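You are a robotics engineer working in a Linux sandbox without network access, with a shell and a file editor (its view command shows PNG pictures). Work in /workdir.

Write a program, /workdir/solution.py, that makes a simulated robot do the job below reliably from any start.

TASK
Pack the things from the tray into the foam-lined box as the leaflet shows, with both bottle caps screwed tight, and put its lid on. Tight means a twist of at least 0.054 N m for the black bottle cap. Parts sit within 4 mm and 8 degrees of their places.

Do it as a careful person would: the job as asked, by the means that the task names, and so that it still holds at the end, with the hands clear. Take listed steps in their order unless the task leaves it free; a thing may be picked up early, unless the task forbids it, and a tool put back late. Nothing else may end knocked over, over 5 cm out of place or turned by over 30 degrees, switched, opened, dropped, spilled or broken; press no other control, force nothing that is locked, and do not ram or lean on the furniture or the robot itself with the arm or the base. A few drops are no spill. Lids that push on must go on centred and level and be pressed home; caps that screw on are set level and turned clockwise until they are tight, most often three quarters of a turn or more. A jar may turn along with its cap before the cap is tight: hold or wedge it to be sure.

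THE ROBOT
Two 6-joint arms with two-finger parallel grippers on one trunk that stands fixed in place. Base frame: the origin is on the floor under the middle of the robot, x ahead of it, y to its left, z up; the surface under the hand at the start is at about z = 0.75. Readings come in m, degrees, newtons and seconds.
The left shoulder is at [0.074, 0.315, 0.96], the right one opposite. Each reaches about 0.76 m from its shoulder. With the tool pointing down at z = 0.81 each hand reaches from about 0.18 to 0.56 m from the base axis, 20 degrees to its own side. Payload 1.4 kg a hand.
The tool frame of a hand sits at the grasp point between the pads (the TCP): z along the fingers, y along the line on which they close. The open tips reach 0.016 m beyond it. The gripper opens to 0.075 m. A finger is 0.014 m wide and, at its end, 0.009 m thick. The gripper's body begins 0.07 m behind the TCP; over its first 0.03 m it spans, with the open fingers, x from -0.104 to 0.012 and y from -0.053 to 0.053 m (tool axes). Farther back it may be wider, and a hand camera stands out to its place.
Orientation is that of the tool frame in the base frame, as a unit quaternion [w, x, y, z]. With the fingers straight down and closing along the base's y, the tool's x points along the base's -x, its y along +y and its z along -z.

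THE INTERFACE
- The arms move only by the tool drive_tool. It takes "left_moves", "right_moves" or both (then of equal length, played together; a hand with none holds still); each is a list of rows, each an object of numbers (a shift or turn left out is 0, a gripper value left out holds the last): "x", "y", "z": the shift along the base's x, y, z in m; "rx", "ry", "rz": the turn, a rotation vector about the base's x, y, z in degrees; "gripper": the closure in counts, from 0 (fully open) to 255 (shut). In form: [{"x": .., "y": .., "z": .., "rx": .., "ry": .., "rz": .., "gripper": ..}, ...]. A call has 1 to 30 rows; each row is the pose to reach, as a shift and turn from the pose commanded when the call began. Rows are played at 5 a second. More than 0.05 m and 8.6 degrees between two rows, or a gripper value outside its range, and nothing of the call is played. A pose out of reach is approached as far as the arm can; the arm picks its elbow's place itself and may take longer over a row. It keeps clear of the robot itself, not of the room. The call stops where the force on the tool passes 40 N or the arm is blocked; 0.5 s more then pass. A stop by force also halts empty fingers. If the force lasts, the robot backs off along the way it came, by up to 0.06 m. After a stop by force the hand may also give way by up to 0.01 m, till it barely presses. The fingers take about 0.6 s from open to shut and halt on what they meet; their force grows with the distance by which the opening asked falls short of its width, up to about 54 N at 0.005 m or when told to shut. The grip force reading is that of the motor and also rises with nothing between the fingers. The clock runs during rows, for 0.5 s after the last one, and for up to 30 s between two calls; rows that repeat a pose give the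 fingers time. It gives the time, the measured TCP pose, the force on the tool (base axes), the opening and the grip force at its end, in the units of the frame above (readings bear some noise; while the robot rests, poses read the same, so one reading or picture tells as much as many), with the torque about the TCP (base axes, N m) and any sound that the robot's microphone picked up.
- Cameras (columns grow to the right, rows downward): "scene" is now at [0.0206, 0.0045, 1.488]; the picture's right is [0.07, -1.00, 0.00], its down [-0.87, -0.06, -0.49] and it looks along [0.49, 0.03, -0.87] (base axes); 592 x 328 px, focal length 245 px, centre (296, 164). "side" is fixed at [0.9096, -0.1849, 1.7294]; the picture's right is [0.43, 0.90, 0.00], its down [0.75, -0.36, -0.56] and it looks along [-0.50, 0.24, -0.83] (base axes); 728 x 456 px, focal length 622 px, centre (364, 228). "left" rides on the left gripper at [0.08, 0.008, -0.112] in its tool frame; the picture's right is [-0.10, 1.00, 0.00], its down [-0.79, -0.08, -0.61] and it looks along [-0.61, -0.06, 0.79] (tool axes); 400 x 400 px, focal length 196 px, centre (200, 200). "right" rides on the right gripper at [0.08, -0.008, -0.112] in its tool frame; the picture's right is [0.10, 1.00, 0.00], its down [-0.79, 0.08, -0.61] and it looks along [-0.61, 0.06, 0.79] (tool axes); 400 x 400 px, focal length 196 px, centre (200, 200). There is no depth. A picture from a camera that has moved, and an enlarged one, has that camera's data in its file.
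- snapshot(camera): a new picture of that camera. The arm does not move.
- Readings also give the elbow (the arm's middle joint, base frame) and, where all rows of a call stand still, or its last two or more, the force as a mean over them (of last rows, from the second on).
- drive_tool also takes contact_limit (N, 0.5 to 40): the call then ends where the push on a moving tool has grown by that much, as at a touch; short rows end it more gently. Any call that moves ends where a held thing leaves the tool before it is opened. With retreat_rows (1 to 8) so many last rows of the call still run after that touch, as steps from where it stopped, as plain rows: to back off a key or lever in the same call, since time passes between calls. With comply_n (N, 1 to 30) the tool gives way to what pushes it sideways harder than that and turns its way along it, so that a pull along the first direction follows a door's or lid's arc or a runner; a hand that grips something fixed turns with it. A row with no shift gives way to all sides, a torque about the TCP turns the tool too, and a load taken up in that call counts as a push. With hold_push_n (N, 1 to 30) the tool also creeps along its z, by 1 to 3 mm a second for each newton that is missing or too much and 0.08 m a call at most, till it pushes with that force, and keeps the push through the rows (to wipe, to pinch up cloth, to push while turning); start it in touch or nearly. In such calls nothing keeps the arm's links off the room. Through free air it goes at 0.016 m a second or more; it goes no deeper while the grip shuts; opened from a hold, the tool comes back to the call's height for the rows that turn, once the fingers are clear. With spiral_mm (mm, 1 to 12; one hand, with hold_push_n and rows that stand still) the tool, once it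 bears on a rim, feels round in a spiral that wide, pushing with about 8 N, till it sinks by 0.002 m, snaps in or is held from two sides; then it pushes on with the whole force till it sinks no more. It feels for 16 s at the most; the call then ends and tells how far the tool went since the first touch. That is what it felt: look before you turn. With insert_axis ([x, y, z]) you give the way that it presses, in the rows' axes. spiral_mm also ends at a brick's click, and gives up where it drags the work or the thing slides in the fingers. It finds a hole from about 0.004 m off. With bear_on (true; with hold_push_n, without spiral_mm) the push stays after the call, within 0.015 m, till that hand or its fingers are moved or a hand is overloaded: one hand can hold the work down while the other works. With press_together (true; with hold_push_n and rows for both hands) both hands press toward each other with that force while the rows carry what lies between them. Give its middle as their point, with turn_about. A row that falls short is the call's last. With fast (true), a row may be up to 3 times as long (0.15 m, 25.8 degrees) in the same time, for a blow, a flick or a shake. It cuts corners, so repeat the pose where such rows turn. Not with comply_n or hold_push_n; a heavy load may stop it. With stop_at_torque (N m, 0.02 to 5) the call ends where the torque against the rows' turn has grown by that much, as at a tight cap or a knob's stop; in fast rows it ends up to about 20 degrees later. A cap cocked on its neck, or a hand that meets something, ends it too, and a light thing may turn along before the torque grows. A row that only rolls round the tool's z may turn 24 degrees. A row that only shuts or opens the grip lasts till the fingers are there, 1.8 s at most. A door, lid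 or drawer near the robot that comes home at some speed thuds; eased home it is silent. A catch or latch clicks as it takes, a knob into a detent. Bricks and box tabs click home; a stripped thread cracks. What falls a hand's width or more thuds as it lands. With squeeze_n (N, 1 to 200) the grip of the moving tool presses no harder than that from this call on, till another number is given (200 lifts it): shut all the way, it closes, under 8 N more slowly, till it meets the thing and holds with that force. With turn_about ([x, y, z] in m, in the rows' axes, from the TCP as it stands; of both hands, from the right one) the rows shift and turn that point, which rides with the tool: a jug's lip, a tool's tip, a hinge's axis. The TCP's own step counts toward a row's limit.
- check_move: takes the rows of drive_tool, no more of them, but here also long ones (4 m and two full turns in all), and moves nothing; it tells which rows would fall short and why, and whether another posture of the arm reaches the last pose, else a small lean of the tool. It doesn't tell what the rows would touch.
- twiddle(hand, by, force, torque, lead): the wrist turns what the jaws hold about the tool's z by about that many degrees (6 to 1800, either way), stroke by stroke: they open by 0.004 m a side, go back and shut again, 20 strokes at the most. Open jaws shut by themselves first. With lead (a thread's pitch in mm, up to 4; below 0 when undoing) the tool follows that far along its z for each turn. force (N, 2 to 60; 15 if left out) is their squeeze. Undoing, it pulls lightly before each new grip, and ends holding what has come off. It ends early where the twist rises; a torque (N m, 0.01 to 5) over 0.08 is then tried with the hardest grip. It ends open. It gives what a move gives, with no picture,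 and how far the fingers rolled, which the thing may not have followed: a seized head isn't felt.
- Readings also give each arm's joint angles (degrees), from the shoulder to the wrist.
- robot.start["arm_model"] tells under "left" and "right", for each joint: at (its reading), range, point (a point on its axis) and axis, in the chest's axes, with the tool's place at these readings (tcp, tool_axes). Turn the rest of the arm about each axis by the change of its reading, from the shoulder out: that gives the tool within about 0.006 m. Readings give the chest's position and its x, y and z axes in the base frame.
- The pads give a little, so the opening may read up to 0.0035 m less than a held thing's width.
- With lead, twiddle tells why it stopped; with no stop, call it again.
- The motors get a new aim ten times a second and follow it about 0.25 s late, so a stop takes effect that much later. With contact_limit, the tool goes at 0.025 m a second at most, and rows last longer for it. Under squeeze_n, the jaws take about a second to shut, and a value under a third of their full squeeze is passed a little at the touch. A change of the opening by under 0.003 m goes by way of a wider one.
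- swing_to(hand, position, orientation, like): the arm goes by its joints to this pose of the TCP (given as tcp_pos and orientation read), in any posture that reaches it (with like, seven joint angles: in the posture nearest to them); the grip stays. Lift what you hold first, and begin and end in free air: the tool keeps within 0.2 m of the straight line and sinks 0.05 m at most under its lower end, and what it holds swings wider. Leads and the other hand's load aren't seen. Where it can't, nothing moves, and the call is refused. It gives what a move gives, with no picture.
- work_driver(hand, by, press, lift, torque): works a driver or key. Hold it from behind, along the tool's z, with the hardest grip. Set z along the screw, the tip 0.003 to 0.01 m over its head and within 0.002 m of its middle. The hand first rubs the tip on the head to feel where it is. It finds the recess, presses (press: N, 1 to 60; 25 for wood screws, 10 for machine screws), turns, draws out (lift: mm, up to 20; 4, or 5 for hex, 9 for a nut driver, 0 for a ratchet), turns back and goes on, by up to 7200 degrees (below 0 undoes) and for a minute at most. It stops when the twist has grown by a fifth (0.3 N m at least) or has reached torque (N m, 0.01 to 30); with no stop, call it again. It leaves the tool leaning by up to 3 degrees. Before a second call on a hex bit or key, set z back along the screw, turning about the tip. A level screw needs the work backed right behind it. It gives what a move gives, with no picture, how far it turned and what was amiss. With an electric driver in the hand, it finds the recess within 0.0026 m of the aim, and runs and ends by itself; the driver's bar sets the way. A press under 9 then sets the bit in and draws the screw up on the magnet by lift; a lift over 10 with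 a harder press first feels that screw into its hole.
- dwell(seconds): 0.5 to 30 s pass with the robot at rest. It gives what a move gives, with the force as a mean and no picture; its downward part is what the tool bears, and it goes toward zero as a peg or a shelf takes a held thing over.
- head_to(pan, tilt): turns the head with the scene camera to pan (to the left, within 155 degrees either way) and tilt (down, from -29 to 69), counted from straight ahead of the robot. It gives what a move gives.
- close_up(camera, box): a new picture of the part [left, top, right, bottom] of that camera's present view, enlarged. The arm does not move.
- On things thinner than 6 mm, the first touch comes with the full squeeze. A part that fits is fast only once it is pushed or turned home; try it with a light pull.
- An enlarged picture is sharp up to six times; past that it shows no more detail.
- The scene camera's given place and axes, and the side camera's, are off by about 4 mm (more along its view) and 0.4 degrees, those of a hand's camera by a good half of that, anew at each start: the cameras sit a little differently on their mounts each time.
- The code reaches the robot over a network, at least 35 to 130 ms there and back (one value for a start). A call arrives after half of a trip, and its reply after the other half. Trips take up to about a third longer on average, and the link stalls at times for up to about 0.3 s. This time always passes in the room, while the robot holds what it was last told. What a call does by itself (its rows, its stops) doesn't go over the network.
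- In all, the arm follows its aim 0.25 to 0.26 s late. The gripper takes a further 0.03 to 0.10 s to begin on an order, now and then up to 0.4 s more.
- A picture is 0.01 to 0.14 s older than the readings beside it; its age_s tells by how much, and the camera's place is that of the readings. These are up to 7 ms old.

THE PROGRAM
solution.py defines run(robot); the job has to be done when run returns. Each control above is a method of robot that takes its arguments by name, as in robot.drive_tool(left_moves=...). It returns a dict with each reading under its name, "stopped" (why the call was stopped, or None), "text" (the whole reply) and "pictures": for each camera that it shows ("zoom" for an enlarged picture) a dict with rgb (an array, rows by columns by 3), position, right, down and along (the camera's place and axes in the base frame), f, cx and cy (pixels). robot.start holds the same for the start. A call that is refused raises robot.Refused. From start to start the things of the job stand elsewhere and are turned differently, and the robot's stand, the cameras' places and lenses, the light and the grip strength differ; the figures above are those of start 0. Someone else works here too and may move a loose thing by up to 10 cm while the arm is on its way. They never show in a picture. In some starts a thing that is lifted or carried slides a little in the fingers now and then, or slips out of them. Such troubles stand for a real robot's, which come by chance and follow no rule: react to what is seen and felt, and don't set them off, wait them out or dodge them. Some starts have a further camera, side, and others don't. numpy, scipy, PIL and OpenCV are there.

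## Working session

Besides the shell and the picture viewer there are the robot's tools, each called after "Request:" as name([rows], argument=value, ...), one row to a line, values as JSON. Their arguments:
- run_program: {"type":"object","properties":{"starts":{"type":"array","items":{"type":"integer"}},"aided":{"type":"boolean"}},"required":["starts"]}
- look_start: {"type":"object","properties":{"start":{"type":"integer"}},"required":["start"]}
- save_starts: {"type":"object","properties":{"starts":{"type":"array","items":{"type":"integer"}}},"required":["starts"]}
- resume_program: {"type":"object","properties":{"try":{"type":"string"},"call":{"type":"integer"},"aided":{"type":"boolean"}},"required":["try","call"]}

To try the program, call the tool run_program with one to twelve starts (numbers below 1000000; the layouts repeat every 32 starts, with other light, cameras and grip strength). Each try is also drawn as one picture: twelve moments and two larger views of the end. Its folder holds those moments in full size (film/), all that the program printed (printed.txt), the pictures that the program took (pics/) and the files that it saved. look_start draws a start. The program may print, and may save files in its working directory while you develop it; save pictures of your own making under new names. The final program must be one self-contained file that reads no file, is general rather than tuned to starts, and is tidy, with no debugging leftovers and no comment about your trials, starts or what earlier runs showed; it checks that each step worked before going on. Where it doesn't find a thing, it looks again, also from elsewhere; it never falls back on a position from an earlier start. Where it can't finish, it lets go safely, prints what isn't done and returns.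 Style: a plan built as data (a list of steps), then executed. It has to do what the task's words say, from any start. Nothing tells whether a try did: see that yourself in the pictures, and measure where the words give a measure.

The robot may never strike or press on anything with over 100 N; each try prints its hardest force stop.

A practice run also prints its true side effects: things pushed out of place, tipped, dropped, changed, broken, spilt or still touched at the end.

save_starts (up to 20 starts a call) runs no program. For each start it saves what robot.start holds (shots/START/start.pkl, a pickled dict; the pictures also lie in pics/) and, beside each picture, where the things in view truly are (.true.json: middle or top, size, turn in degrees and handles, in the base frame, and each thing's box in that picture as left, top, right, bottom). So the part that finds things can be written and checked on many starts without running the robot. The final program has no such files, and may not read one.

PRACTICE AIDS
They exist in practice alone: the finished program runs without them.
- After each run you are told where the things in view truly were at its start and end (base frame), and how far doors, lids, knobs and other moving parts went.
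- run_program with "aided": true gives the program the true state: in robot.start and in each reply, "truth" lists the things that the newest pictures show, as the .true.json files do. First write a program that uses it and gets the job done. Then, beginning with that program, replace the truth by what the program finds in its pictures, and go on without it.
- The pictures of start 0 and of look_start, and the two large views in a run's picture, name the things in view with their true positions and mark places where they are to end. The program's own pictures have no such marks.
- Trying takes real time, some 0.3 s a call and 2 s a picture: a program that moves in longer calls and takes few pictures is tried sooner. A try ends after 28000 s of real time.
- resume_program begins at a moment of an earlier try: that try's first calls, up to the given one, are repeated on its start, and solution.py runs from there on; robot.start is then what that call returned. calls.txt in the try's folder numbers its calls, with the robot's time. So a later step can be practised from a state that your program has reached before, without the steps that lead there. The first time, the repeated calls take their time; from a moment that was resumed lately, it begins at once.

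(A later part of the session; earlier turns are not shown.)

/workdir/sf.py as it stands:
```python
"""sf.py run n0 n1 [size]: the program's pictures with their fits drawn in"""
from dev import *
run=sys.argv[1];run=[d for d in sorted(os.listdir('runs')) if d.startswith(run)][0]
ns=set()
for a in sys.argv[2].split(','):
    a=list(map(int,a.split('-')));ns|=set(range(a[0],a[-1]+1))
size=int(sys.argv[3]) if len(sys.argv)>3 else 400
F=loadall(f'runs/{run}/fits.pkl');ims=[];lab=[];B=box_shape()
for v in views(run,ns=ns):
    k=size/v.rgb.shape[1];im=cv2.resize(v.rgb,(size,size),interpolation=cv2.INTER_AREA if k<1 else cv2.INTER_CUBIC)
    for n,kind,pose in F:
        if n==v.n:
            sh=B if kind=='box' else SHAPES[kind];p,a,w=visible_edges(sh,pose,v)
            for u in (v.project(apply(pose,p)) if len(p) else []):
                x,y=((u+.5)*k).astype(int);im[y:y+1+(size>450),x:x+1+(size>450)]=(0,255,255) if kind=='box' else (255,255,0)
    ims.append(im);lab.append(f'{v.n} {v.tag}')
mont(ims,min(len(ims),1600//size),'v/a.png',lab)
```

```bash
cd /workdir; grep "battery" runs/041_start94/log.txt | sed -n 1,40p | cut -c1-200; n=$(grep -m1 "confirm battery" runs/041_start94/log.txt | sed 's/\[\([0-9]*\) .*/\1/'); python sf.py 041_start94 $((n-6))-$n,88-98 400
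```

```text
[84 187s 31c] seek battery True 0.95 [0.757 0.286 0.75 ] 1.0
[84 187s 37c] seek battery True 1.02 [0.671 0.338 0.753] 1.0
[84 187s 59c] battery left battery left askew cost 10.4 slant 36 tilt 20 [ 0.815  5.661 56.582] [ 0.47  -0.814  0.342]
[93 226s 60c] DROP battery 0.04
[98 232s 60c] TROUBLE test Lost('the battery has slipped out of the fingers') check_hold:2103<look_at_hold:2127<pick:2096<picking:97<pack:1990
[141 342s 81c] seek battery True 0.63 [0.694 0.353 0.753] 1.0
[141 342s 123c] seek battery False 0.63 [0.694 0.353 0.753] 1.0
[148 388s 123c] confirm battery [(0.39, 369), (0.43, 442), (0.49, 278)] [0.694 0.353 0.753]
[148 388s 153c] seek battery False 0.62 [0.681 0.346 0.753] 1.0
[155 433s 154c] confirm battery [(0.34, 371), (0.34, 397), (0.38, 278)] [0.684 0.346 0.753]
[176 481s 165c] seek battery True 0.48 [ 0.369 -0.065  0.78 ] 1.0
[176 481s 200c] seek battery False 0.51 [ 0.514 -0.122  0.793] -0.0
[176 481s 240c] seek battery False 0.51 [ 0.514 -0.122  0.793] -0.0
[199 564s 251c] seek battery True 0.29 [ 0.492 -0.202  0.75 ] 1.0
[199 564s 277c] seek battery False 0.38 [ 0.62  -0.145  0.802] 0.0
[199 564s 300c] seek battery False 0.38 [ 0.62  -0.145  0.802] 0.0
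[199 564s 300c] TROUBLE test Trouble('not found: battery') survey:1694<recover:2442<attempt:2468
[241 693s 321c] seek battery True 0.6 [0.68  0.348 0.754] 1.0
[241 693s 354c] seek battery False 0.6 [0.68  0.348 0.754] 1.0
[241 693s 387c] seek battery False 0.6 [0.68  0.348 0.754] 1.0
[261 769s 399c] seek battery True 0.42 [0.517 0.034 0.779] 1.0
[261 769s 430c] seek battery False 0.5 [0.469 0.03  0.791] 0.0
[261 769s 461c] seek battery False 0.5 [0.469 0.03  0.791] 0.0
[284 854s 471c] seek battery True 0.36 [ 0.503 -0.201  0.75 ] 1.0
[284 854s 501c] seek battery False 0.38 [ 0.622 -0.211  0.8  ] 0.0
[284 854s 531c] seek battery False 0.38 [ 0.622 -0.211  0.8  ] 0.0
[284 854s 531c] TROUBLE test Trouble('not found: battery') survey:1694<recover:2442<attempt:2468
[327 984s 553c] seek battery True 0.6 [0.679 0.349 0.753] 1.0
[327 984s 594c] seek battery False 0.6 [0.679 0.349 0.753] 1.0
[334 1029s 595c] confirm battery [(0.53, 268), (0.34, 372), (0.41, 277)] [0.683 0.346 0.752]
[334 1029s 623c] seek battery False 0.6 [0.69  0.351 0.754] 1.0
[355 1106s 633c] seek battery True 0.51 [0.374 0.043 0.781] 1.0
[355 1106s 662c] seek battery False 0.51 [0.374 0.043 0.781] 1.0
[355 1106s 693c] seek battery False 0.51 [0.374 0.043 0.781] 1.0
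[376 1185s 703c] seek battery True 0.39 [ 0.645 -0.125  0.75 ] 1.0
[376 1185s 729c] seek battery False 0.39 [ 0.645 -0.125  0.75 ] 1.0
[376 1185s 754c] seek battery False 0.39 [ 0.645 -0.125  0.75 ] 1.0
[376 1185s 754c] TROUBLE test Trouble('not found: battery') survey:1694<recover:2442<attempt:2468
[418 1315s 773c] seek battery True 0.61 [0.68  0.347 0.754] 1.0
[418 1315s 802c] seek battery False 0.61 [0.68  0.347 0.754] 1.0
```

View /workdir/v/a.png

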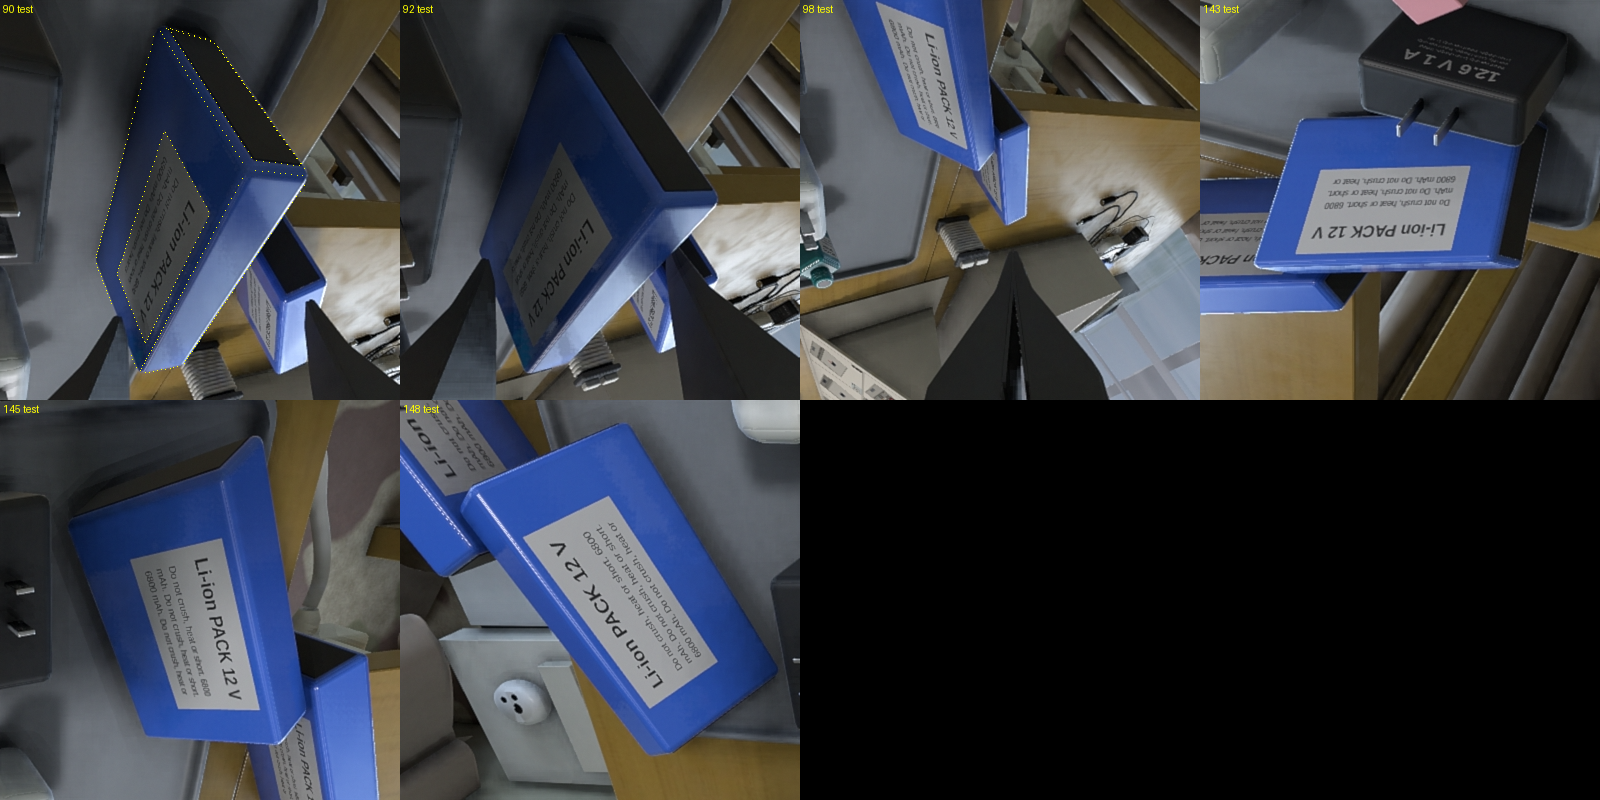

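```bash
cd /workdir; ls; wc -l src/*.py; cat final.py; cat build.py
```

```text
__pycache__
aided.py
build.py
colours.pkl
dev.py
e1.py
e10.py
e11.py
e12.py
e2.py
e20.py
e21.py
e22.py
e3.py
errs.npy
final.py
final_solution.py
fitted.pkl
harness.py
k0.py
kit.py
lib.py
m103.pkl
mont.py
o1.txt
o2.txt
pics
rep.py
rr.py
runs
sets.pkl
sf.py
shots
solution.py
src
src_v1
src_v2
src_v3
src_v4
src_v5
src_v6
src_v7
src_v8
src_v9
start0
sub.py
t1.py
t10.py
t100.py
t101.py
t102.py
t103.py
t104.py
t105.py
t106.py
t107.py
t108.py
t11.py
t12.py
t13.py
t14.py
t15.py
t16.py
t17.py
t18.py
t19.py
t2.py
t20.py
t21.py
t22.py
t23.py
t24.py
t25.py
t26.py
t27.py
t3.py
t30.py
t31.py
t32.py
t33.py
t34.py
t35.py
t4.py
t40.py
t41.py
t42.py
t43.py
t44.py
t45.py
t46.py
t47.py
t48.py
t5.py
t50.py
t51.py
t52.py
t53.py
t54.py
t55.py
t56.py
t57.py
t58.py
t59.py
t6.py
t60.py
t61.py
t62.py
t63.py
t64.py
t65.py
t66.py
t67.py
t68.py
t69.py
t7.py
t70.py
t71.py
t72.py
t73.py
t74.py
t75.py
t8.py
t80.py
t81.py
t82.py
t83.py
t84.py
t85.py
t86.py
t87.py
t88.py
t89.py
t9.py
t90.py
t91.py
t92.py
t93.py
t94.py
t95.py
t96.py
t97.py
t98.py
t99.py
truth.py
v
v008.pkl
vis0.py
   168 src/10_geo.py
    98 src/20_shape.py
   113 src/30_cat.py
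   234 src/40_see.py
    42 src/45_room.py
    87 src/50_arm.py
   240 src/55_move.py
   285 src/60_plan.py
   163 src/62_find.py
   384 src/70_job.py
   471 src/75_work.py
   202 src/80_run.py
    20 src/99_dev.py
  2507 total
"""Builds the self-contained program (without logging) as final_solution.py and checks it."""
import ast,glob,re,sys,builtins
src=''.join(open(f).read() for f in sorted(glob.glob('/workdir/src/*.py')) if '99_' not in f)
lines=src.split('\n');drop=set()
for node in ast.walk(ast.parse(src)):
    if isinstance(node,ast.Expr) and isinstance(node.value,ast.Call) and getattr(node.value.func,'id','') in ('LOG','SHOW'):
        drop|=set(range(node.lineno-1,node.end_lineno))
out='\n'.join(l for i,l in enumerate(lines) if i not in drop and not l.endswith('# dev')).rstrip()+'\n'
open('/workdir/final_solution.py','w').write(out)
tree=ast.parse(out)
names=[n for n in ast.walk(tree) if isinstance(n,ast.Name)]
loads={n.id for n in names if isinstance(n.ctx,ast.Load)}|{n.attr for n in ast.walk(tree) if isinstance(n,ast.Attribute) and isinstance(n.ctx,ast.Load)}
defs={n.id for n in names if isinstance(n.ctx,ast.Store)}|{n.name for n in ast.walk(tree) if isinstance(n,(ast.FunctionDef,ast.ClassDef))}|{n.attr for n in ast.walk(tree) if isinstance(n,ast.Attribute) and isinstance(n.ctx,ast.Store)}|{(a.asname or a.name) for n in ast.walk(tree) if isinstance(n,(ast.Import,ast.ImportFrom)) for a in n.names}
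print('never used:',sorted(defs-loads-{'_','run','__init__'}))
args={a.arg for a in ast.walk(tree) if isinstance(a,ast.arg)}|{h.name for h in ast.walk(tree) if isinstance(h,ast.ExceptHandler)}
print('undefined:',sorted({n.id for n in names}-defs-args-set(dir(builtins))))
for f in ast.walk(tree):
    if isinstance(f,ast.FunctionDef):
        st={n.id for n in ast.walk(f) if isinstance(n,ast.Name) and isinstance(n.ctx,ast.Store)}|{a.arg for a in f.args.args}
        ld={n.id for n in ast.walk(f) if isinstance(n,ast.Name) and isinstance(n.ctx,ast.Load)}
        if st-ld-{'_','self'}: print('unused in',f.name,st-ld-{'_','self'})
long=[(i+1,len(l)) for i,l in enumerate(out.split('\n')) if len(l)>120]
print(len(out.split('\n')),'lines; over 120:',len(long))
if '-l' in sys.argv:
    for i,n in long: print(n,out.split('\n')[i-1])
import glob
open('/workdir/kit.py','w').write(''.join(open(f).read() for f in sorted(glob.glob('/workdir/src/*.py'))).rstrip()+'\n')
```

```bash
cd /workdir; cat src/75_work.py
```

```text
# ---------------------------------------------------------------- carrying parts

SQUEEZE, FIRM_SQUEEZE = 30, 50  # N
HEAVY = ('battery', 'adaptor', 'heater', 'lid')
PROBE = 0.014                   # how far a part is sent into its place, to feel whether it enters
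LAG = 0.009                     # by which the soft arm may fall short of that when the part only rubs
HOPS = 8                        # how often a part is tried, as long as it meets the rim
LID_PRESS = 0.018               # how far the hand is sent past the lid's seat; the soft arm makes that about 9 N


def within(parts, space):
    """Those of some parts that stand in a space or close to it."""
    return [part for part in parts if clearance(part.shape.solids, part.pose, space)[0] < 0.006]


class Packer(Bench):
    errand = None   # the place that the carried part is meant for, and the room that it is to leave free
    source = None   # its pose when it was taken, and that of the tool
    awkward = frozenset()   # the kinds of part that need a finer choice of grasps, and less room

    def seats(self, name):
        """The poses at which a part may be let go in its place, and what each costs."""
        place = PLACES[name]
        if place.kind == 'cap':
            yaws = np.arange(0, 360, 30) * DEG
            return self.box @ shift(place.x, place.y, place.floor) @ turn(Z, yaws), 0 * yaws
        if name == 'lid':
            poses = self.box @ shift(z=place.floor) @ turn(Z, [0, np.pi])
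            return poses, 2.0 * (poses[:, :3, X] @ self.lid.pose[:3, X] < 0)
        ways = [(0, 0, 0), (0.007, 0, 0.4)] + [(0.012, 0, 1)] * (place.kind in self.awkward)
        if abs(place.y) > 0.04:
            ways += [(0.011, np.sign(place.y) * tilt * DEG, 0.5 + 0.15 * tilt) for tilt in (4, 8)]
        poses = [shift(place.x, place.y, place.floor + drop) @ turn(X, tilt) @ turn(Z, yaw)
                 for drop, tilt, _ in ways for yaw in (0, np.pi)]
        return self.box @ np.array(poses), np.repeat([cost for *_, cost in ways], 2)

    def bottle_for(self, cap):
        return self.packed(cap.replace('cap', 'bottle'))

    def rests(self, part, keep_free=()):
        """The free poses on the tray and the lid at which a part may be set down, and what each costs."""
        if part is self.lid:
            return self.lid_place[None], np.zeros(1)
        others = [other.body for other in self.parts if other not in (part, self.lid)]
        others += [(self.box, BOX.solids), (self.lid.pose, LID.solids[1:]), self.leaflet(), *keep_free]
        upright = part.pose[Z, Z] > 0.7
        on_tray = resting_places(part.shape, self.tray @ shift(z=TRAY_FLOOR * MM), (0.157, 0.137), others, upright)
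        on_lid = resting_places(part.shape, self.lid.pose @ shift(z=LID_TOP * MM), (0.13, 0.09), others, upright)
        return np.concatenate([on_tray[0], on_lid[0]]), np.r_[on_tray[1], on_lid[1] + 0.8]

    def least_room(self, part):
        return TIGHT_ROOM if part.kind in self.awkward else LEAST_ROOM

    def plan(self, part, place, keep_free=(), without=()):
        """The next carry of a part toward its place (with none: aside) or, if it is held, the rest of this carry."""
        arms, holder, fine = list(self.arms.values()), self.holder_of(part), part.kind in self.awkward
        grasps, obstacles, least = grasps_for(part.kind, fine), self.obstacles(part, *without), self.least_room(part)
        if holder:
            grasps = Grasps(np.concatenate([grasps.tools, [inverse(holder.held)]]),
                            np.r_[grasps.widths, holder.opening], np.r_[grasps.costs, 3])

        def costs_at(pose):
            return np.concatenate([station_costs(arm, pose, grasps, obstacles, least) for arm in arms])

        def rests():
            poses, prices = self.rests(part, keep_free)
            return poses, prices, rough_costs(arms, part.shape, poses, grasps, least)

        if holder:
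            take = np.full((len(arms), len(grasps.costs)), np.inf)
            take[arms.index(holder), -1] = -3
        else:
            take = costs_at(part.pose)
        if place is None:
            ends, leave = [None], np.zeros((1, take.size))
        else:
            ends, prices = self.seats(place)
            leave = np.array([costs_at(end) + self.view_costs(part, end, grasps) for end in ends]) + prices[:, None]
        leg = first_leg(arms, grasps, take.ravel(), leave, ends, rests, costs_at, bool(place))
        cost, up = leg.cost if leg else np.inf, part.pose[Z, :3]
        if not holder and part is not self.lid and abs(up).max() > 0.95 and take.min() > 0.7:
            askew = askew_grasps(part.kind, fine, tuple(up.round()))
            carries = 2.5 if up[Z] > 0.95 else 5.5
            for arm in arms:
                costs = station_costs(arm, part.pose, askew, obstacles, least) + askew.costs
                costs += carries * CARRY_COST + leave.min()
                if costs.min(initial=np.inf) < cost:
                    cost, best = costs.min(), costs.argmin()
                    leg = Leg(arm, askew.tools[best], askew.widths[best], None, False, cost)
        return leg

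    def view_costs(self, part, end, grasps):
        """What it costs, for each arm and grasp, that the camera would see a place at a flat angle or behind a wall."""
        mouth = inverse(self.box) @ shift(z=0.02) @ end
        eyes = np.concatenate([(mouth @ grasps.tools @ arm.model.mount)[:, :3, 3] for arm in self.arms.values()])
        blind = hidden(eyes, mouth[:3, 3], box_shape().solids[:4], 0)
        return 0.8 * blind + (1 if part.kind == 'cap' else 0.3) * flatness(eyes - mouth[:3, 3]) ** 2

    def choose(self, place):
        """The next move for a place: its part, its errand, and its leg or push."""
        kind = PLACES[place].kind
        options = [(part, (place, ()), leg) for part in self.loose(kind) if (leg := self.plan(part, place))]
        options = options or [option for part in self.loose(kind) if (option := self.clear_way(part, place))]
        if not options and kind not in self.awkward:
            self.awkward |= {kind}
            LOG('awkward', kind)
            return self.choose(place)
        options = options or [option for part in self.loose(kind) if (option := self.bring_near(part))]
        if not options:
            raise Trouble(f'no way was found to pack the {place}')
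        return min(options, key=lambda option: option[2].cost)

    def neighbours(self, part):
        return sorted(set(self.loose()) - {part, self.lid}, key=lambda other: gap(other.pose, part.pose)[0])

    def make_room(self, blockers, space):
        """A carry that takes one of some parts out of a space."""
        return next(((other, (None, space), leg) for other in blockers if (leg := self.plan(other, None, space))), None)

    def clear_way(self, part, place):
        """A carry that takes away one of the loose parts that keep the hand from this one."""
        near = self.neighbours(part)
        if self.plan(part, place, (), near) is None:
            return None
        for without in [*([other] for other in near[:6]), *itertools.combinations(near[:5], 2), near]:
            if leg := self.plan(part, place, (), without):
                hand = [(leg.arm.above(part.pose @ leg.grasp, height), open_hand(leg.width)) for height in (0, 0.03)]
                if option := self.make_room(within(without, hand), hand):
                    return option
        return None

    def bring_near(self, part):
        """A push that takes a part to where a hand can take it, or nearer; or a carry that clears the push's way."""
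        near, arms, ways = self.neighbours(part), self.arms.values(), []
        fixed, lift = self.obstacles(part, *near), 3 * MM + 0.1 * np.arccos(min(abs(part.pose[Z, :3]).max(), 1))
        for point, way, poses in pushes(part.shape, part.pose) if part is not self.lid else ():
            if clearance(part.shape.solids, shift(z=lift) @ poses, fixed).min() <= 0:
                continue
            push = min((pusher(arm, part, point, way, fixed) for arm in arms), key=lambda one: one.cost)
            if push.cost == np.inf:
                continue
            space = [(pose, part.shape.solids) for pose in poses]
            space += [(push.arm.above(shift(*share * push.way) @ part.pose @ push.start, height), open_hand(0))
                      for share in (0, 0.5, 1) for height in (0, 0.03)]
            taking = min(station_costs(arm, poses[-1], grasps_for(part.kind, True), fixed, TIGHT_ROOM).min()
                         for arm in arms)
            before, after = (np.linalg.norm(apply(pose, part.shape.middle) - push.arm.model.shoulder[:3, 3])
                             for pose in (part.pose, poses[-1]))
            if taking < np.inf or after < before - 0.01:
                blockers = within(near, space)
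                push.cost += min(taking, 15) + 60 * (after - before) + CARRY_COST * len(blockers)
                ways.append((push, blockers, space))
        for push, blockers, space in sorted(ways, key=lambda one: one[0].cost):
            if option := self.make_room(blockers, space) if blockers else (part, None, push):
                return option
        return None

    def pack(self, *places):
        """Puts parts into these places, one after the other."""
        for _ in range(10 * len(places)):
            waiting = [place for place in places if not self.packed(place)]
            if not waiting:
                return
            arm, leg = self.holder(), None
            if not arm:
                for part in self.loose(PLACES[waiting[0]].kind):
                    if part.kind in PRINTED and part.unread:
                        self.read_print(part)
                part, self.errand, leg = self.choose(waiting[0])
                if isinstance(leg, Push):
                    self.push(part, leg)
                    continue
                arm = leg.arm
                t = part.pose @ leg.grasp  # dev
                LOG(part.kind, self.errand[0], arm.side, 'final' if leg.final else 'askew' if leg.end is None else 'rest', 'cost %.1f slant %.0f tilt %.0f' % (leg.cost, np.arccos(np.clip(-t[2, 2], -1, 1)) / DEG, np.arcsin(t[2, 1]) / DEG), leg.grasp[:3, 3] / MM, leg.grasp[:3, 1])
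                self.pick(arm, part, leg)
            self.deliver(arm, leg)
        raise Trouble(f'the {waiting[0]} does not get to its place')

    def deliver(self, arm, leg):
        """Takes the part in a hand to its place or to a resting place."""
        part, arrived = arm.part, False
        for _ in range(5):
            if leg is None or not self.still_fits(arm, leg):
                leg, arrived = self.plan(part, *self.errand) or self.way_back(arm), False
                LOG(' replanned', leg.final, leg.cost)
            if arrived:
                break
            self.hover(arm, leg.end @ inverse(arm.held))
            part.pose, before = arm.tool @ arm.held, self.box
            view = arm.look(np.vstack([part.corners, leg.end[:3, 3]]), 0.07)
            self.check_hold(arm, view)
            if leg.final:
                self.check_box([view], leg.end, spread(0.5, (4, 4, 2)))
                leg.end = self.box @ inverse(before) @ leg.end
            else:
                self.check_around(arm)
            arrived = True
        else:
            raise Trouble(f'the {part.kind} keeps moving in the fingers')
        if leg.final:
            self.insert(arm, self.errand[0], inverse(self.box) @ leg.end)
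        else:
            self.set_down(arm, leg.end)

    def can_leave(self, arm, pose):
        """Whether a hand can leave its part at a pose, as the part now sits in the fingers."""
        hold = Grasps(inverse(arm.held)[None], np.array([arm.opening]), np.zeros(1))
        return station_costs(arm, pose, hold, self.obstacles(), self.least_room(arm.part) - 1.4 * MM)[0] < np.inf

    def still_fits(self, arm, leg):
        return leg.end is not None and (leg.cost == np.inf or self.can_leave(arm, leg.end))

    def way_back(self, arm):
        """A leg that takes the part in a hand to where it was taken, or else to any resting place.

        If the hand can set it square on none of these, it goes back as it hangs.
        """
        part, (source, tool) = arm.part, self.source
        poses, prices = self.rests(part)
        ends = poses[np.argsort(reach_costs(arm, poses @ inverse(arm.held)) + prices)[:150]]
        outside = clearance(part.shape.solids, source, [(self.box, BOX.solids)])[0] > 0
        for end in [source, *ends] if outside else ends:
            if arm.shyness(end @ inverse(arm.held)) < 1 and self.can_leave(arm, end):
                return Leg(arm, inverse(arm.held), arm.opening, end, False, 0)
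        sunk = np.ptp(apply(np.array([source, tool @ arm.held]), part.shape.corners)[..., Z].min(1))
        return Leg(arm, inverse(arm.held), arm.opening, shift(z=sunk) @ tool @ arm.held, False, np.inf)

    def hover(self, arm, tool, opening=None):
        with arm.trying(tool):
            self.call(arm).travel(arm.above(tool, LIFT), self.surroundings(), opening)
            if not arm.settle(arm.above(tool, LIFT), 0.004):
                raise Trouble(f'the {arm.side} hand does not get where it is sent')

    def reach_round(self, arm, part, grasp, width):
        """Brings the open fingers round a part, looking at it on the way down."""
        self.hover(arm, part.pose @ grasp, width + 2 * FINGER_GAP)
        self.sight(arm, part, (0.3, 0.3, 3), (4, 4, 1), 0.02)
        self.check_around(arm)
        arm.column(part.pose @ grasp, 0.03)
        arm.settle(arm.above(part.pose @ grasp, 0.03), 0.002)
        self.sight(arm, part, (0.3, 0.3, 1), (1, 1, 0.7))
        tool = part.pose @ grasp
        arm.column(tool, 0, 0.01, gain=0)
        LOG(' down', D(tool, arm.tool), arm.force)
        if arm.tool[Z, 3] > tool[Z, 3] + 0.007 or not arm.settle(tool, 0.0015):
            arm.mishaps.append(tool)
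            raise Trouble(f'the fingers did not get round the {part.kind}')

    def push(self, part, push):
        """Pushes a part along, and finds it anew."""
        arm = push.arm
        LOG('push', part.kind, arm.side, round(push.cost, 1), (part.pose @ push.start)[:3, 3], (part.pose @ push.start)[:3, 2], push.way)
        self.hover(arm, part.pose @ push.start, 0)
        self.sight(arm, part, (0.3, 0.3, 3), (4, 4, 1), 0.02)
        self.check_around(arm)
        tool = part.pose @ push.start
        arm.mishaps.append(tool)
        if arm.ease(tool, 0.028, 0.012, 0):
            path = arm.model.joints(shift(*np.linspace(0, push.way, 15).T) @ tool)
            LOG(' from', D(tool, arm.tool), arm.force)
            arm.drive(subdivide([arm.joints, *path]), gain=0)
            LOG(' to', D(shift(*push.way) @ tool, arm.tool), arm.force)
        self.forget(part)
        arm.rise()
        self.survey()

    def pick(self, arm, part, leg):
        self.reach_round(arm, part, leg.grasp, leg.width)
        found = self.locate(part, [arm.look(part.corners)], 0.3, 0.5)
        LOG(' last sight', round(found.support, 2), found.count, D(part.pose, found.pose))
        part.pose, tool = found.pose if found.support > 0.4 else part.pose, arm.tool
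        arm.grip(0, FIRM_SQUEEZE if part.kind in HEAVY else SQUEEZE)
        LOG(' grip', arm.opening, leg.width, D(tool, arm.tool), arm.force)
        if arm.empty:
            arm.mishaps.append(tool)
            raise Lost(f'the fingers missed the {part.kind}')
        shares = (1, 0.7, 0.4, 0) if leg.end is None else (1,)
        arm.taken = [squared(inverse(arm.tool) @ part.pose, part.kind, share) for share in shares]
        arm.part, arm.held, self.source = part, arm.taken[0], (part.pose, arm.tool)
        arm.rise()
        self.look_at_hold(arm)
        LOG(' opening', arm.opening)

    def check_hold(self, arm, view):
        """Brings up to date how a part sits in the fingers. The more it has moved, the clearer that has to show."""
        part, pads, screens = arm.part, shift(*PADS), self.screens()
        if arm.empty:
            raise Lost(f'the {part.kind} has slipped out of the fingers')

        def best(holds, turns, shifts):
            sigma = spread(turns, shifts)
            fits = [fit(part.shape, arm.tool @ held, [view], lever(inverse(held) @ pads) @ sigma, screens)
                    for held in holds]
            return max(fits, key=lambda one: one.merit)

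        if len(arm.taken) > 1:
            arm.taken = [inverse(arm.tool) @ best(arm.taken, 3, 2).pose]
        found, down = best(arm.taken, 0.8, 0.7), unit(arm.tool[Z, :3] * [-1, 0, -1])
        swung = [pads @ turn(Y, angle * DEG) @ inverse(pads) @ shift(*down * way) @ arm.taken[0]
                 for way in (0, 0.012, 0.024) for angle in range(-60, 61, 20)]
        searches = [(arm.taken, 1, 0.18)] if part.kind == 'cap' else [(arm.taken, 1, 0.08), (swung, 0.7, 0.12)]
        for holds, below, gain in searches:
            if found.support < below:
                moved = best(holds, (1, 6.5, 1), (4.5, 0.7, 4.5))
                LOG(' hold', round(found.support, 2), round(moved.support, 2), found.count, D(arm.taken[0], inverse(arm.tool) @ found.pose), D(arm.taken[0], inverse(arm.tool) @ moved.pose), len(holds))
                if moved.merit > found.merit + gain:
                    found, arm.taken = moved, [inverse(arm.tool) @ moved.pose] + arm.taken * (holds is swung)
        SHOW(view, part.shape, found.pose)
        part.pose, arm.held = found.pose, inverse(arm.tool) @ found.pose

    def look_at_hold(self, arm):
        self.check_hold(arm, arm.look(apply(arm.tool @ arm.held, arm.part.shape.corners), 0.03))

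    def centred(self, pose, name):
        """A pose at a place, in the box's frame; for a cap, moved over the neck of its bottle."""
        if PLACES[name].kind != 'cap':
            return pose
        bottle = self.bottle_for(name)
        neck = inverse(self.box) @ bottle.pose @ shift(z=bottle.shape.high[Z])
        return shift(*(neck - pose)[:2, 3]) @ pose

    def line_up(self, arm, mouth, hop):
        """The tool pose that puts the part in a hand at the mouth of its place; from the third hop on, a little aside.

        The hand is brought close above it, so that one picture shows both the part and the place.
        """
        if not arm.ease(self.box @ mouth @ inverse(arm.held), 0.028, 0.018):
            raise Trouble(f'something is in the way of the {arm.part.kind}')
        view, before = self.look_at_mouth(arm, mouth), arm.held
        self.check_hold(arm, view)
        if np.greater(gap(before, arm.held), (0.014, 9 * DEG)).any():
            raise Trouble(f'the {arm.part.kind} has moved in the fingers')
        self.check_box([view], self.box @ mouth, spread(0.3, 1.5))
        sight = (inverse(self.box) @ view.pose - mouth)[:3, 3]
        along, across = 0.6 * MM * np.sqrt(max(hop - 1, 0)) * np.array([np.cos(2.4 * hop), np.sin(2.4 * hop)])
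        toward, stretch = turn(Z, np.arctan2(sight[Y], sight[X])), np.clip(1.5 * flatness(sight), 1, 3)
        return self.box @ shift(*apply(toward, (along * stretch, across, 0))[0]) @ mouth @ inverse(arm.held)

    def enter(self, arm, name, mouth, probe):
        """Gets the part in a hand some way past the mouth of its place; gives the tool's pose at that mouth."""
        bottle, level = self.bottle_for(name) if arm.part.kind == 'cap' else None, None
        for hop in range(HOPS):
            if bottle:
                self.check_box([arm.look(bottle.corners, 0.07)], bottle.pose, spread(0.3, 1.5))
                self.sight(arm, bottle, (0.5, 0.5, 2), (1, 1, 0.4), 0.02)
                mouth = self.centred(mouth, name)
            tool = self.line_up(arm, mouth, hop)
            level = level or tool[Z, 3]
            tool[Z, 3] = np.clip(tool[Z, 3], level, level + 2.5 * MM)
            arm.ease(tool, 0.012, 0.008, 0.004)
            LOG(' at', D(self.box @ mouth, arm.tool @ arm.held))
            if self.sinks(arm, tool, probe):
                return tool
            self.check_on_rim(arm, mouth)
            arm.column(tool, 0.013, gain=0)
            if bottle and self.comes_along(arm, bottle):
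                arm.column(tool, -probe, 0.005, gain=0)
                return tool
            arm.column(tool, LIFT if bottle else 0.04)
        raise Trouble(f'the {arm.part.kind} does not go into its place')

    def sinks(self, arm, tool, probe):
        """Whether the part in a hand goes in when it is sent past the mouth; if it only rubs, a second push tells."""
        arm.column(tool, -probe, 0.005, gain=0)
        depth = tool[Z, 3] - arm.tool[Z, 3]
        LOG(' in', D(tool @ arm.held, arm.tool @ arm.held), arm.force, 'probe', round(probe / MM))
        if probe - LAG < depth < 0.6 * probe:
            arm.column(tool, -probe - 0.005, gain=0)
            LOG(' push', D(tool @ arm.held, arm.tool @ arm.held), arm.force)
            return tool[Z, 3] - arm.tool[Z, 3] > max(depth + 2 * MM, 0.6 * probe)
        return depth >= 0.6 * probe

    def comes_along(self, arm, bottle):
        """Whether the cap that a hand has raised a little is on the thread after all, and has lifted its bottle."""
        views, sigma = [arm.look(bottle.corners, 0.02)], bottle.doubt(1.5, (1.5, 1.5, 2.5))
        stays, *lifted = (fit(bottle.shape, shift(z=height) @ bottle.pose, views, sigma, self.blockers(bottle))
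                          for height in (0, 0.013, 0.018))
        LOG(' lifts', [(round(float(found.support), 2), found.count, D(bottle.pose, found.pose)) for found in (stays, *lifted)])
        return max(found.support for found in lifted) > stays.support + 0.07

    def insert(self, arm, name, seat):
        """Lowers the part in a hand into its place, to a pose in the box's frame, and lets it go."""
        part, place = arm.part, PLACES[name]
        depth = place.mouth - seat[Z, 3]
        with arm.trying(self.box @ seat @ inverse(arm.held)):
            tool = self.enter(arm, name, shift(z=depth) @ seat, min(depth, PROBE))
        if part is self.lid:
            arm.column(tool, -depth - LID_PRESS, 0.004, gain=0)
            LOG(' pressed', D(self.box @ seat, arm.tool @ arm.held), arm.force, TEXT(arm.text))
        if depth > PROBE:
            arm.column(tool, -depth, 0.004, gain=0)
            LOG(' down to', D(self.box @ seat, arm.tool @ arm.held), arm.force)
        part.pose = arm.tool @ arm.held
        self.release(arm)
        view = arm.look(part.corners, 0.03)
        self.check_box([view], part.pose, spread(0.4, (2.5, 2.5, 1.5)))
        self.check_seat(arm, part, name, self.centred(standing(*seat[:2, 3], place.floor, yaw_of(seat)), name), [view])

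    def look_at_mouth(self, arm, mouth):
        part = arm.part
        part.pose = arm.tool @ arm.held
        return arm.look(np.vstack([part.corners, apply(self.box @ mouth, part.shape.corners[::2])]), 0.03)

    def check_on_rim(self, arm, mouth):
        """Measures how a part sits in the fingers while it rests on the rim of its place.

        That it touches the rim tells its distance from the camera, which a picture alone shows poorly.
        """
        part, view = arm.part, self.look_at_mouth(arm, mouth)
        if arm.empty:
            raise Lost(f'the {part.kind} has slipped out of the fingers')
        box = self.fit_box([view], self.box @ mouth, spread(0.5, (2, 2, 3)))
        resting = shift(z=(box @ mouth - part.pose)[Z, 3]) @ part.pose
        found = fit(part.shape, resting, [view], spread(25 * np.linalg.norm(part.shape.size), (2.5, 2.5, 0.5)),
                    self.screens())
        SHOW(view, part.shape, found.pose)
        LOG(' rests', round(found.support, 2), found.count, D(box @ mouth, found.pose), D(resting, found.pose), D(part.pose, found.pose))
        arm.held = inverse(arm.tool) @ found.pose
        arm.taken = [arm.held]

    def seat_fit(self, part, place, home, views):
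        """How a part shows in its place: at home or, if the views clearly say so, caught on the way there."""
        depth, blockers = place.mouth - place.floor, self.blockers(part)
        tilts = np.minimum(0.6 * depth / part.shape.size[[Y, X]] / DEG, (4, 8))
        seated = fit(part.shape, home, views, spread(1.5, (1, 1, 2)), blockers)
        sigma = spread((*tilts, 2), (2.5, 2, 0.2 * depth / MM))
        stuck = max((fit(part.shape, shift(z=share * depth) @ home, views, sigma, blockers) for share in (0.4, 0.9)),
                    key=lambda one: one.support)
        found = stuck if stuck.support > seated.support + 0.07 else seated
        LOG(' seated', part.kind, round(seated.support, 2), round(stuck.support, 2), seated.count, D(home, seated.pose), D(home, stuck.pose))
        SHOW(views[0], part.shape, found.pose)
        high = (apply(found.pose, part.shape.corners) - apply(home, part.shape.corners))[:, Z].max()
        return found, found.support > 0.45 and high < (0.003 if part is self.lid else 0.005)

    def check_seat(self, arm, part, name, home, views):
        """Counts a part as packed if it has settled at a pose in the box's frame; in doubt it looks from all sides."""
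        place, home = PLACES[name], self.box @ home
        found, sits = self.seat_fit(part, place, home, views)
        if not sits:
            part.pose, part.place = shift(z=(place.mouth - place.floor) / 2) @ home, None
            views = self.study(arm, part)
            for view in views:
                view.pose = self.box @ inverse(self.fit_box([view], home, spread(0.4, 2))) @ view.pose
            found, sits = self.seat_fit(part, place, home, views)
        if not sits:
            part.pose = found.pose
            if found.support < 0.45:
                self.forget(part)
            raise Trouble(f'the {part.kind} is not in its place')
        part.pose, part.place = home, name

    def release(self, arm):
        arm.grip(arm.opening + 2 * FINGER_GAP + 1 * MM)
        arm.part = None
        arm.rise()

    def set_down(self, arm, pose):
        """Lets the part in a hand go where it comes to rest, at a pose or a little above it."""
        part, tool = arm.part, pose @ inverse(arm.held)
        if arm.ease(tool, 0.028, 0.016, 0.008):
            arm.column(tool, -0.005, 0.004, gain=0)
        LOG(' set down', D(pose, arm.tool @ arm.held), arm.force)
        if arm.tool[Z, 3] > tool[Z, 3] + 0.04:
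            arm.mishaps.append(tool)
            raise Trouble(f'something is in the way of the {part.kind}')
        part.pose = pose
        self.release(arm)
        self.sight(arm, part, (0.3, 0.3, 3), (3, 3, 1), 0.02)
```

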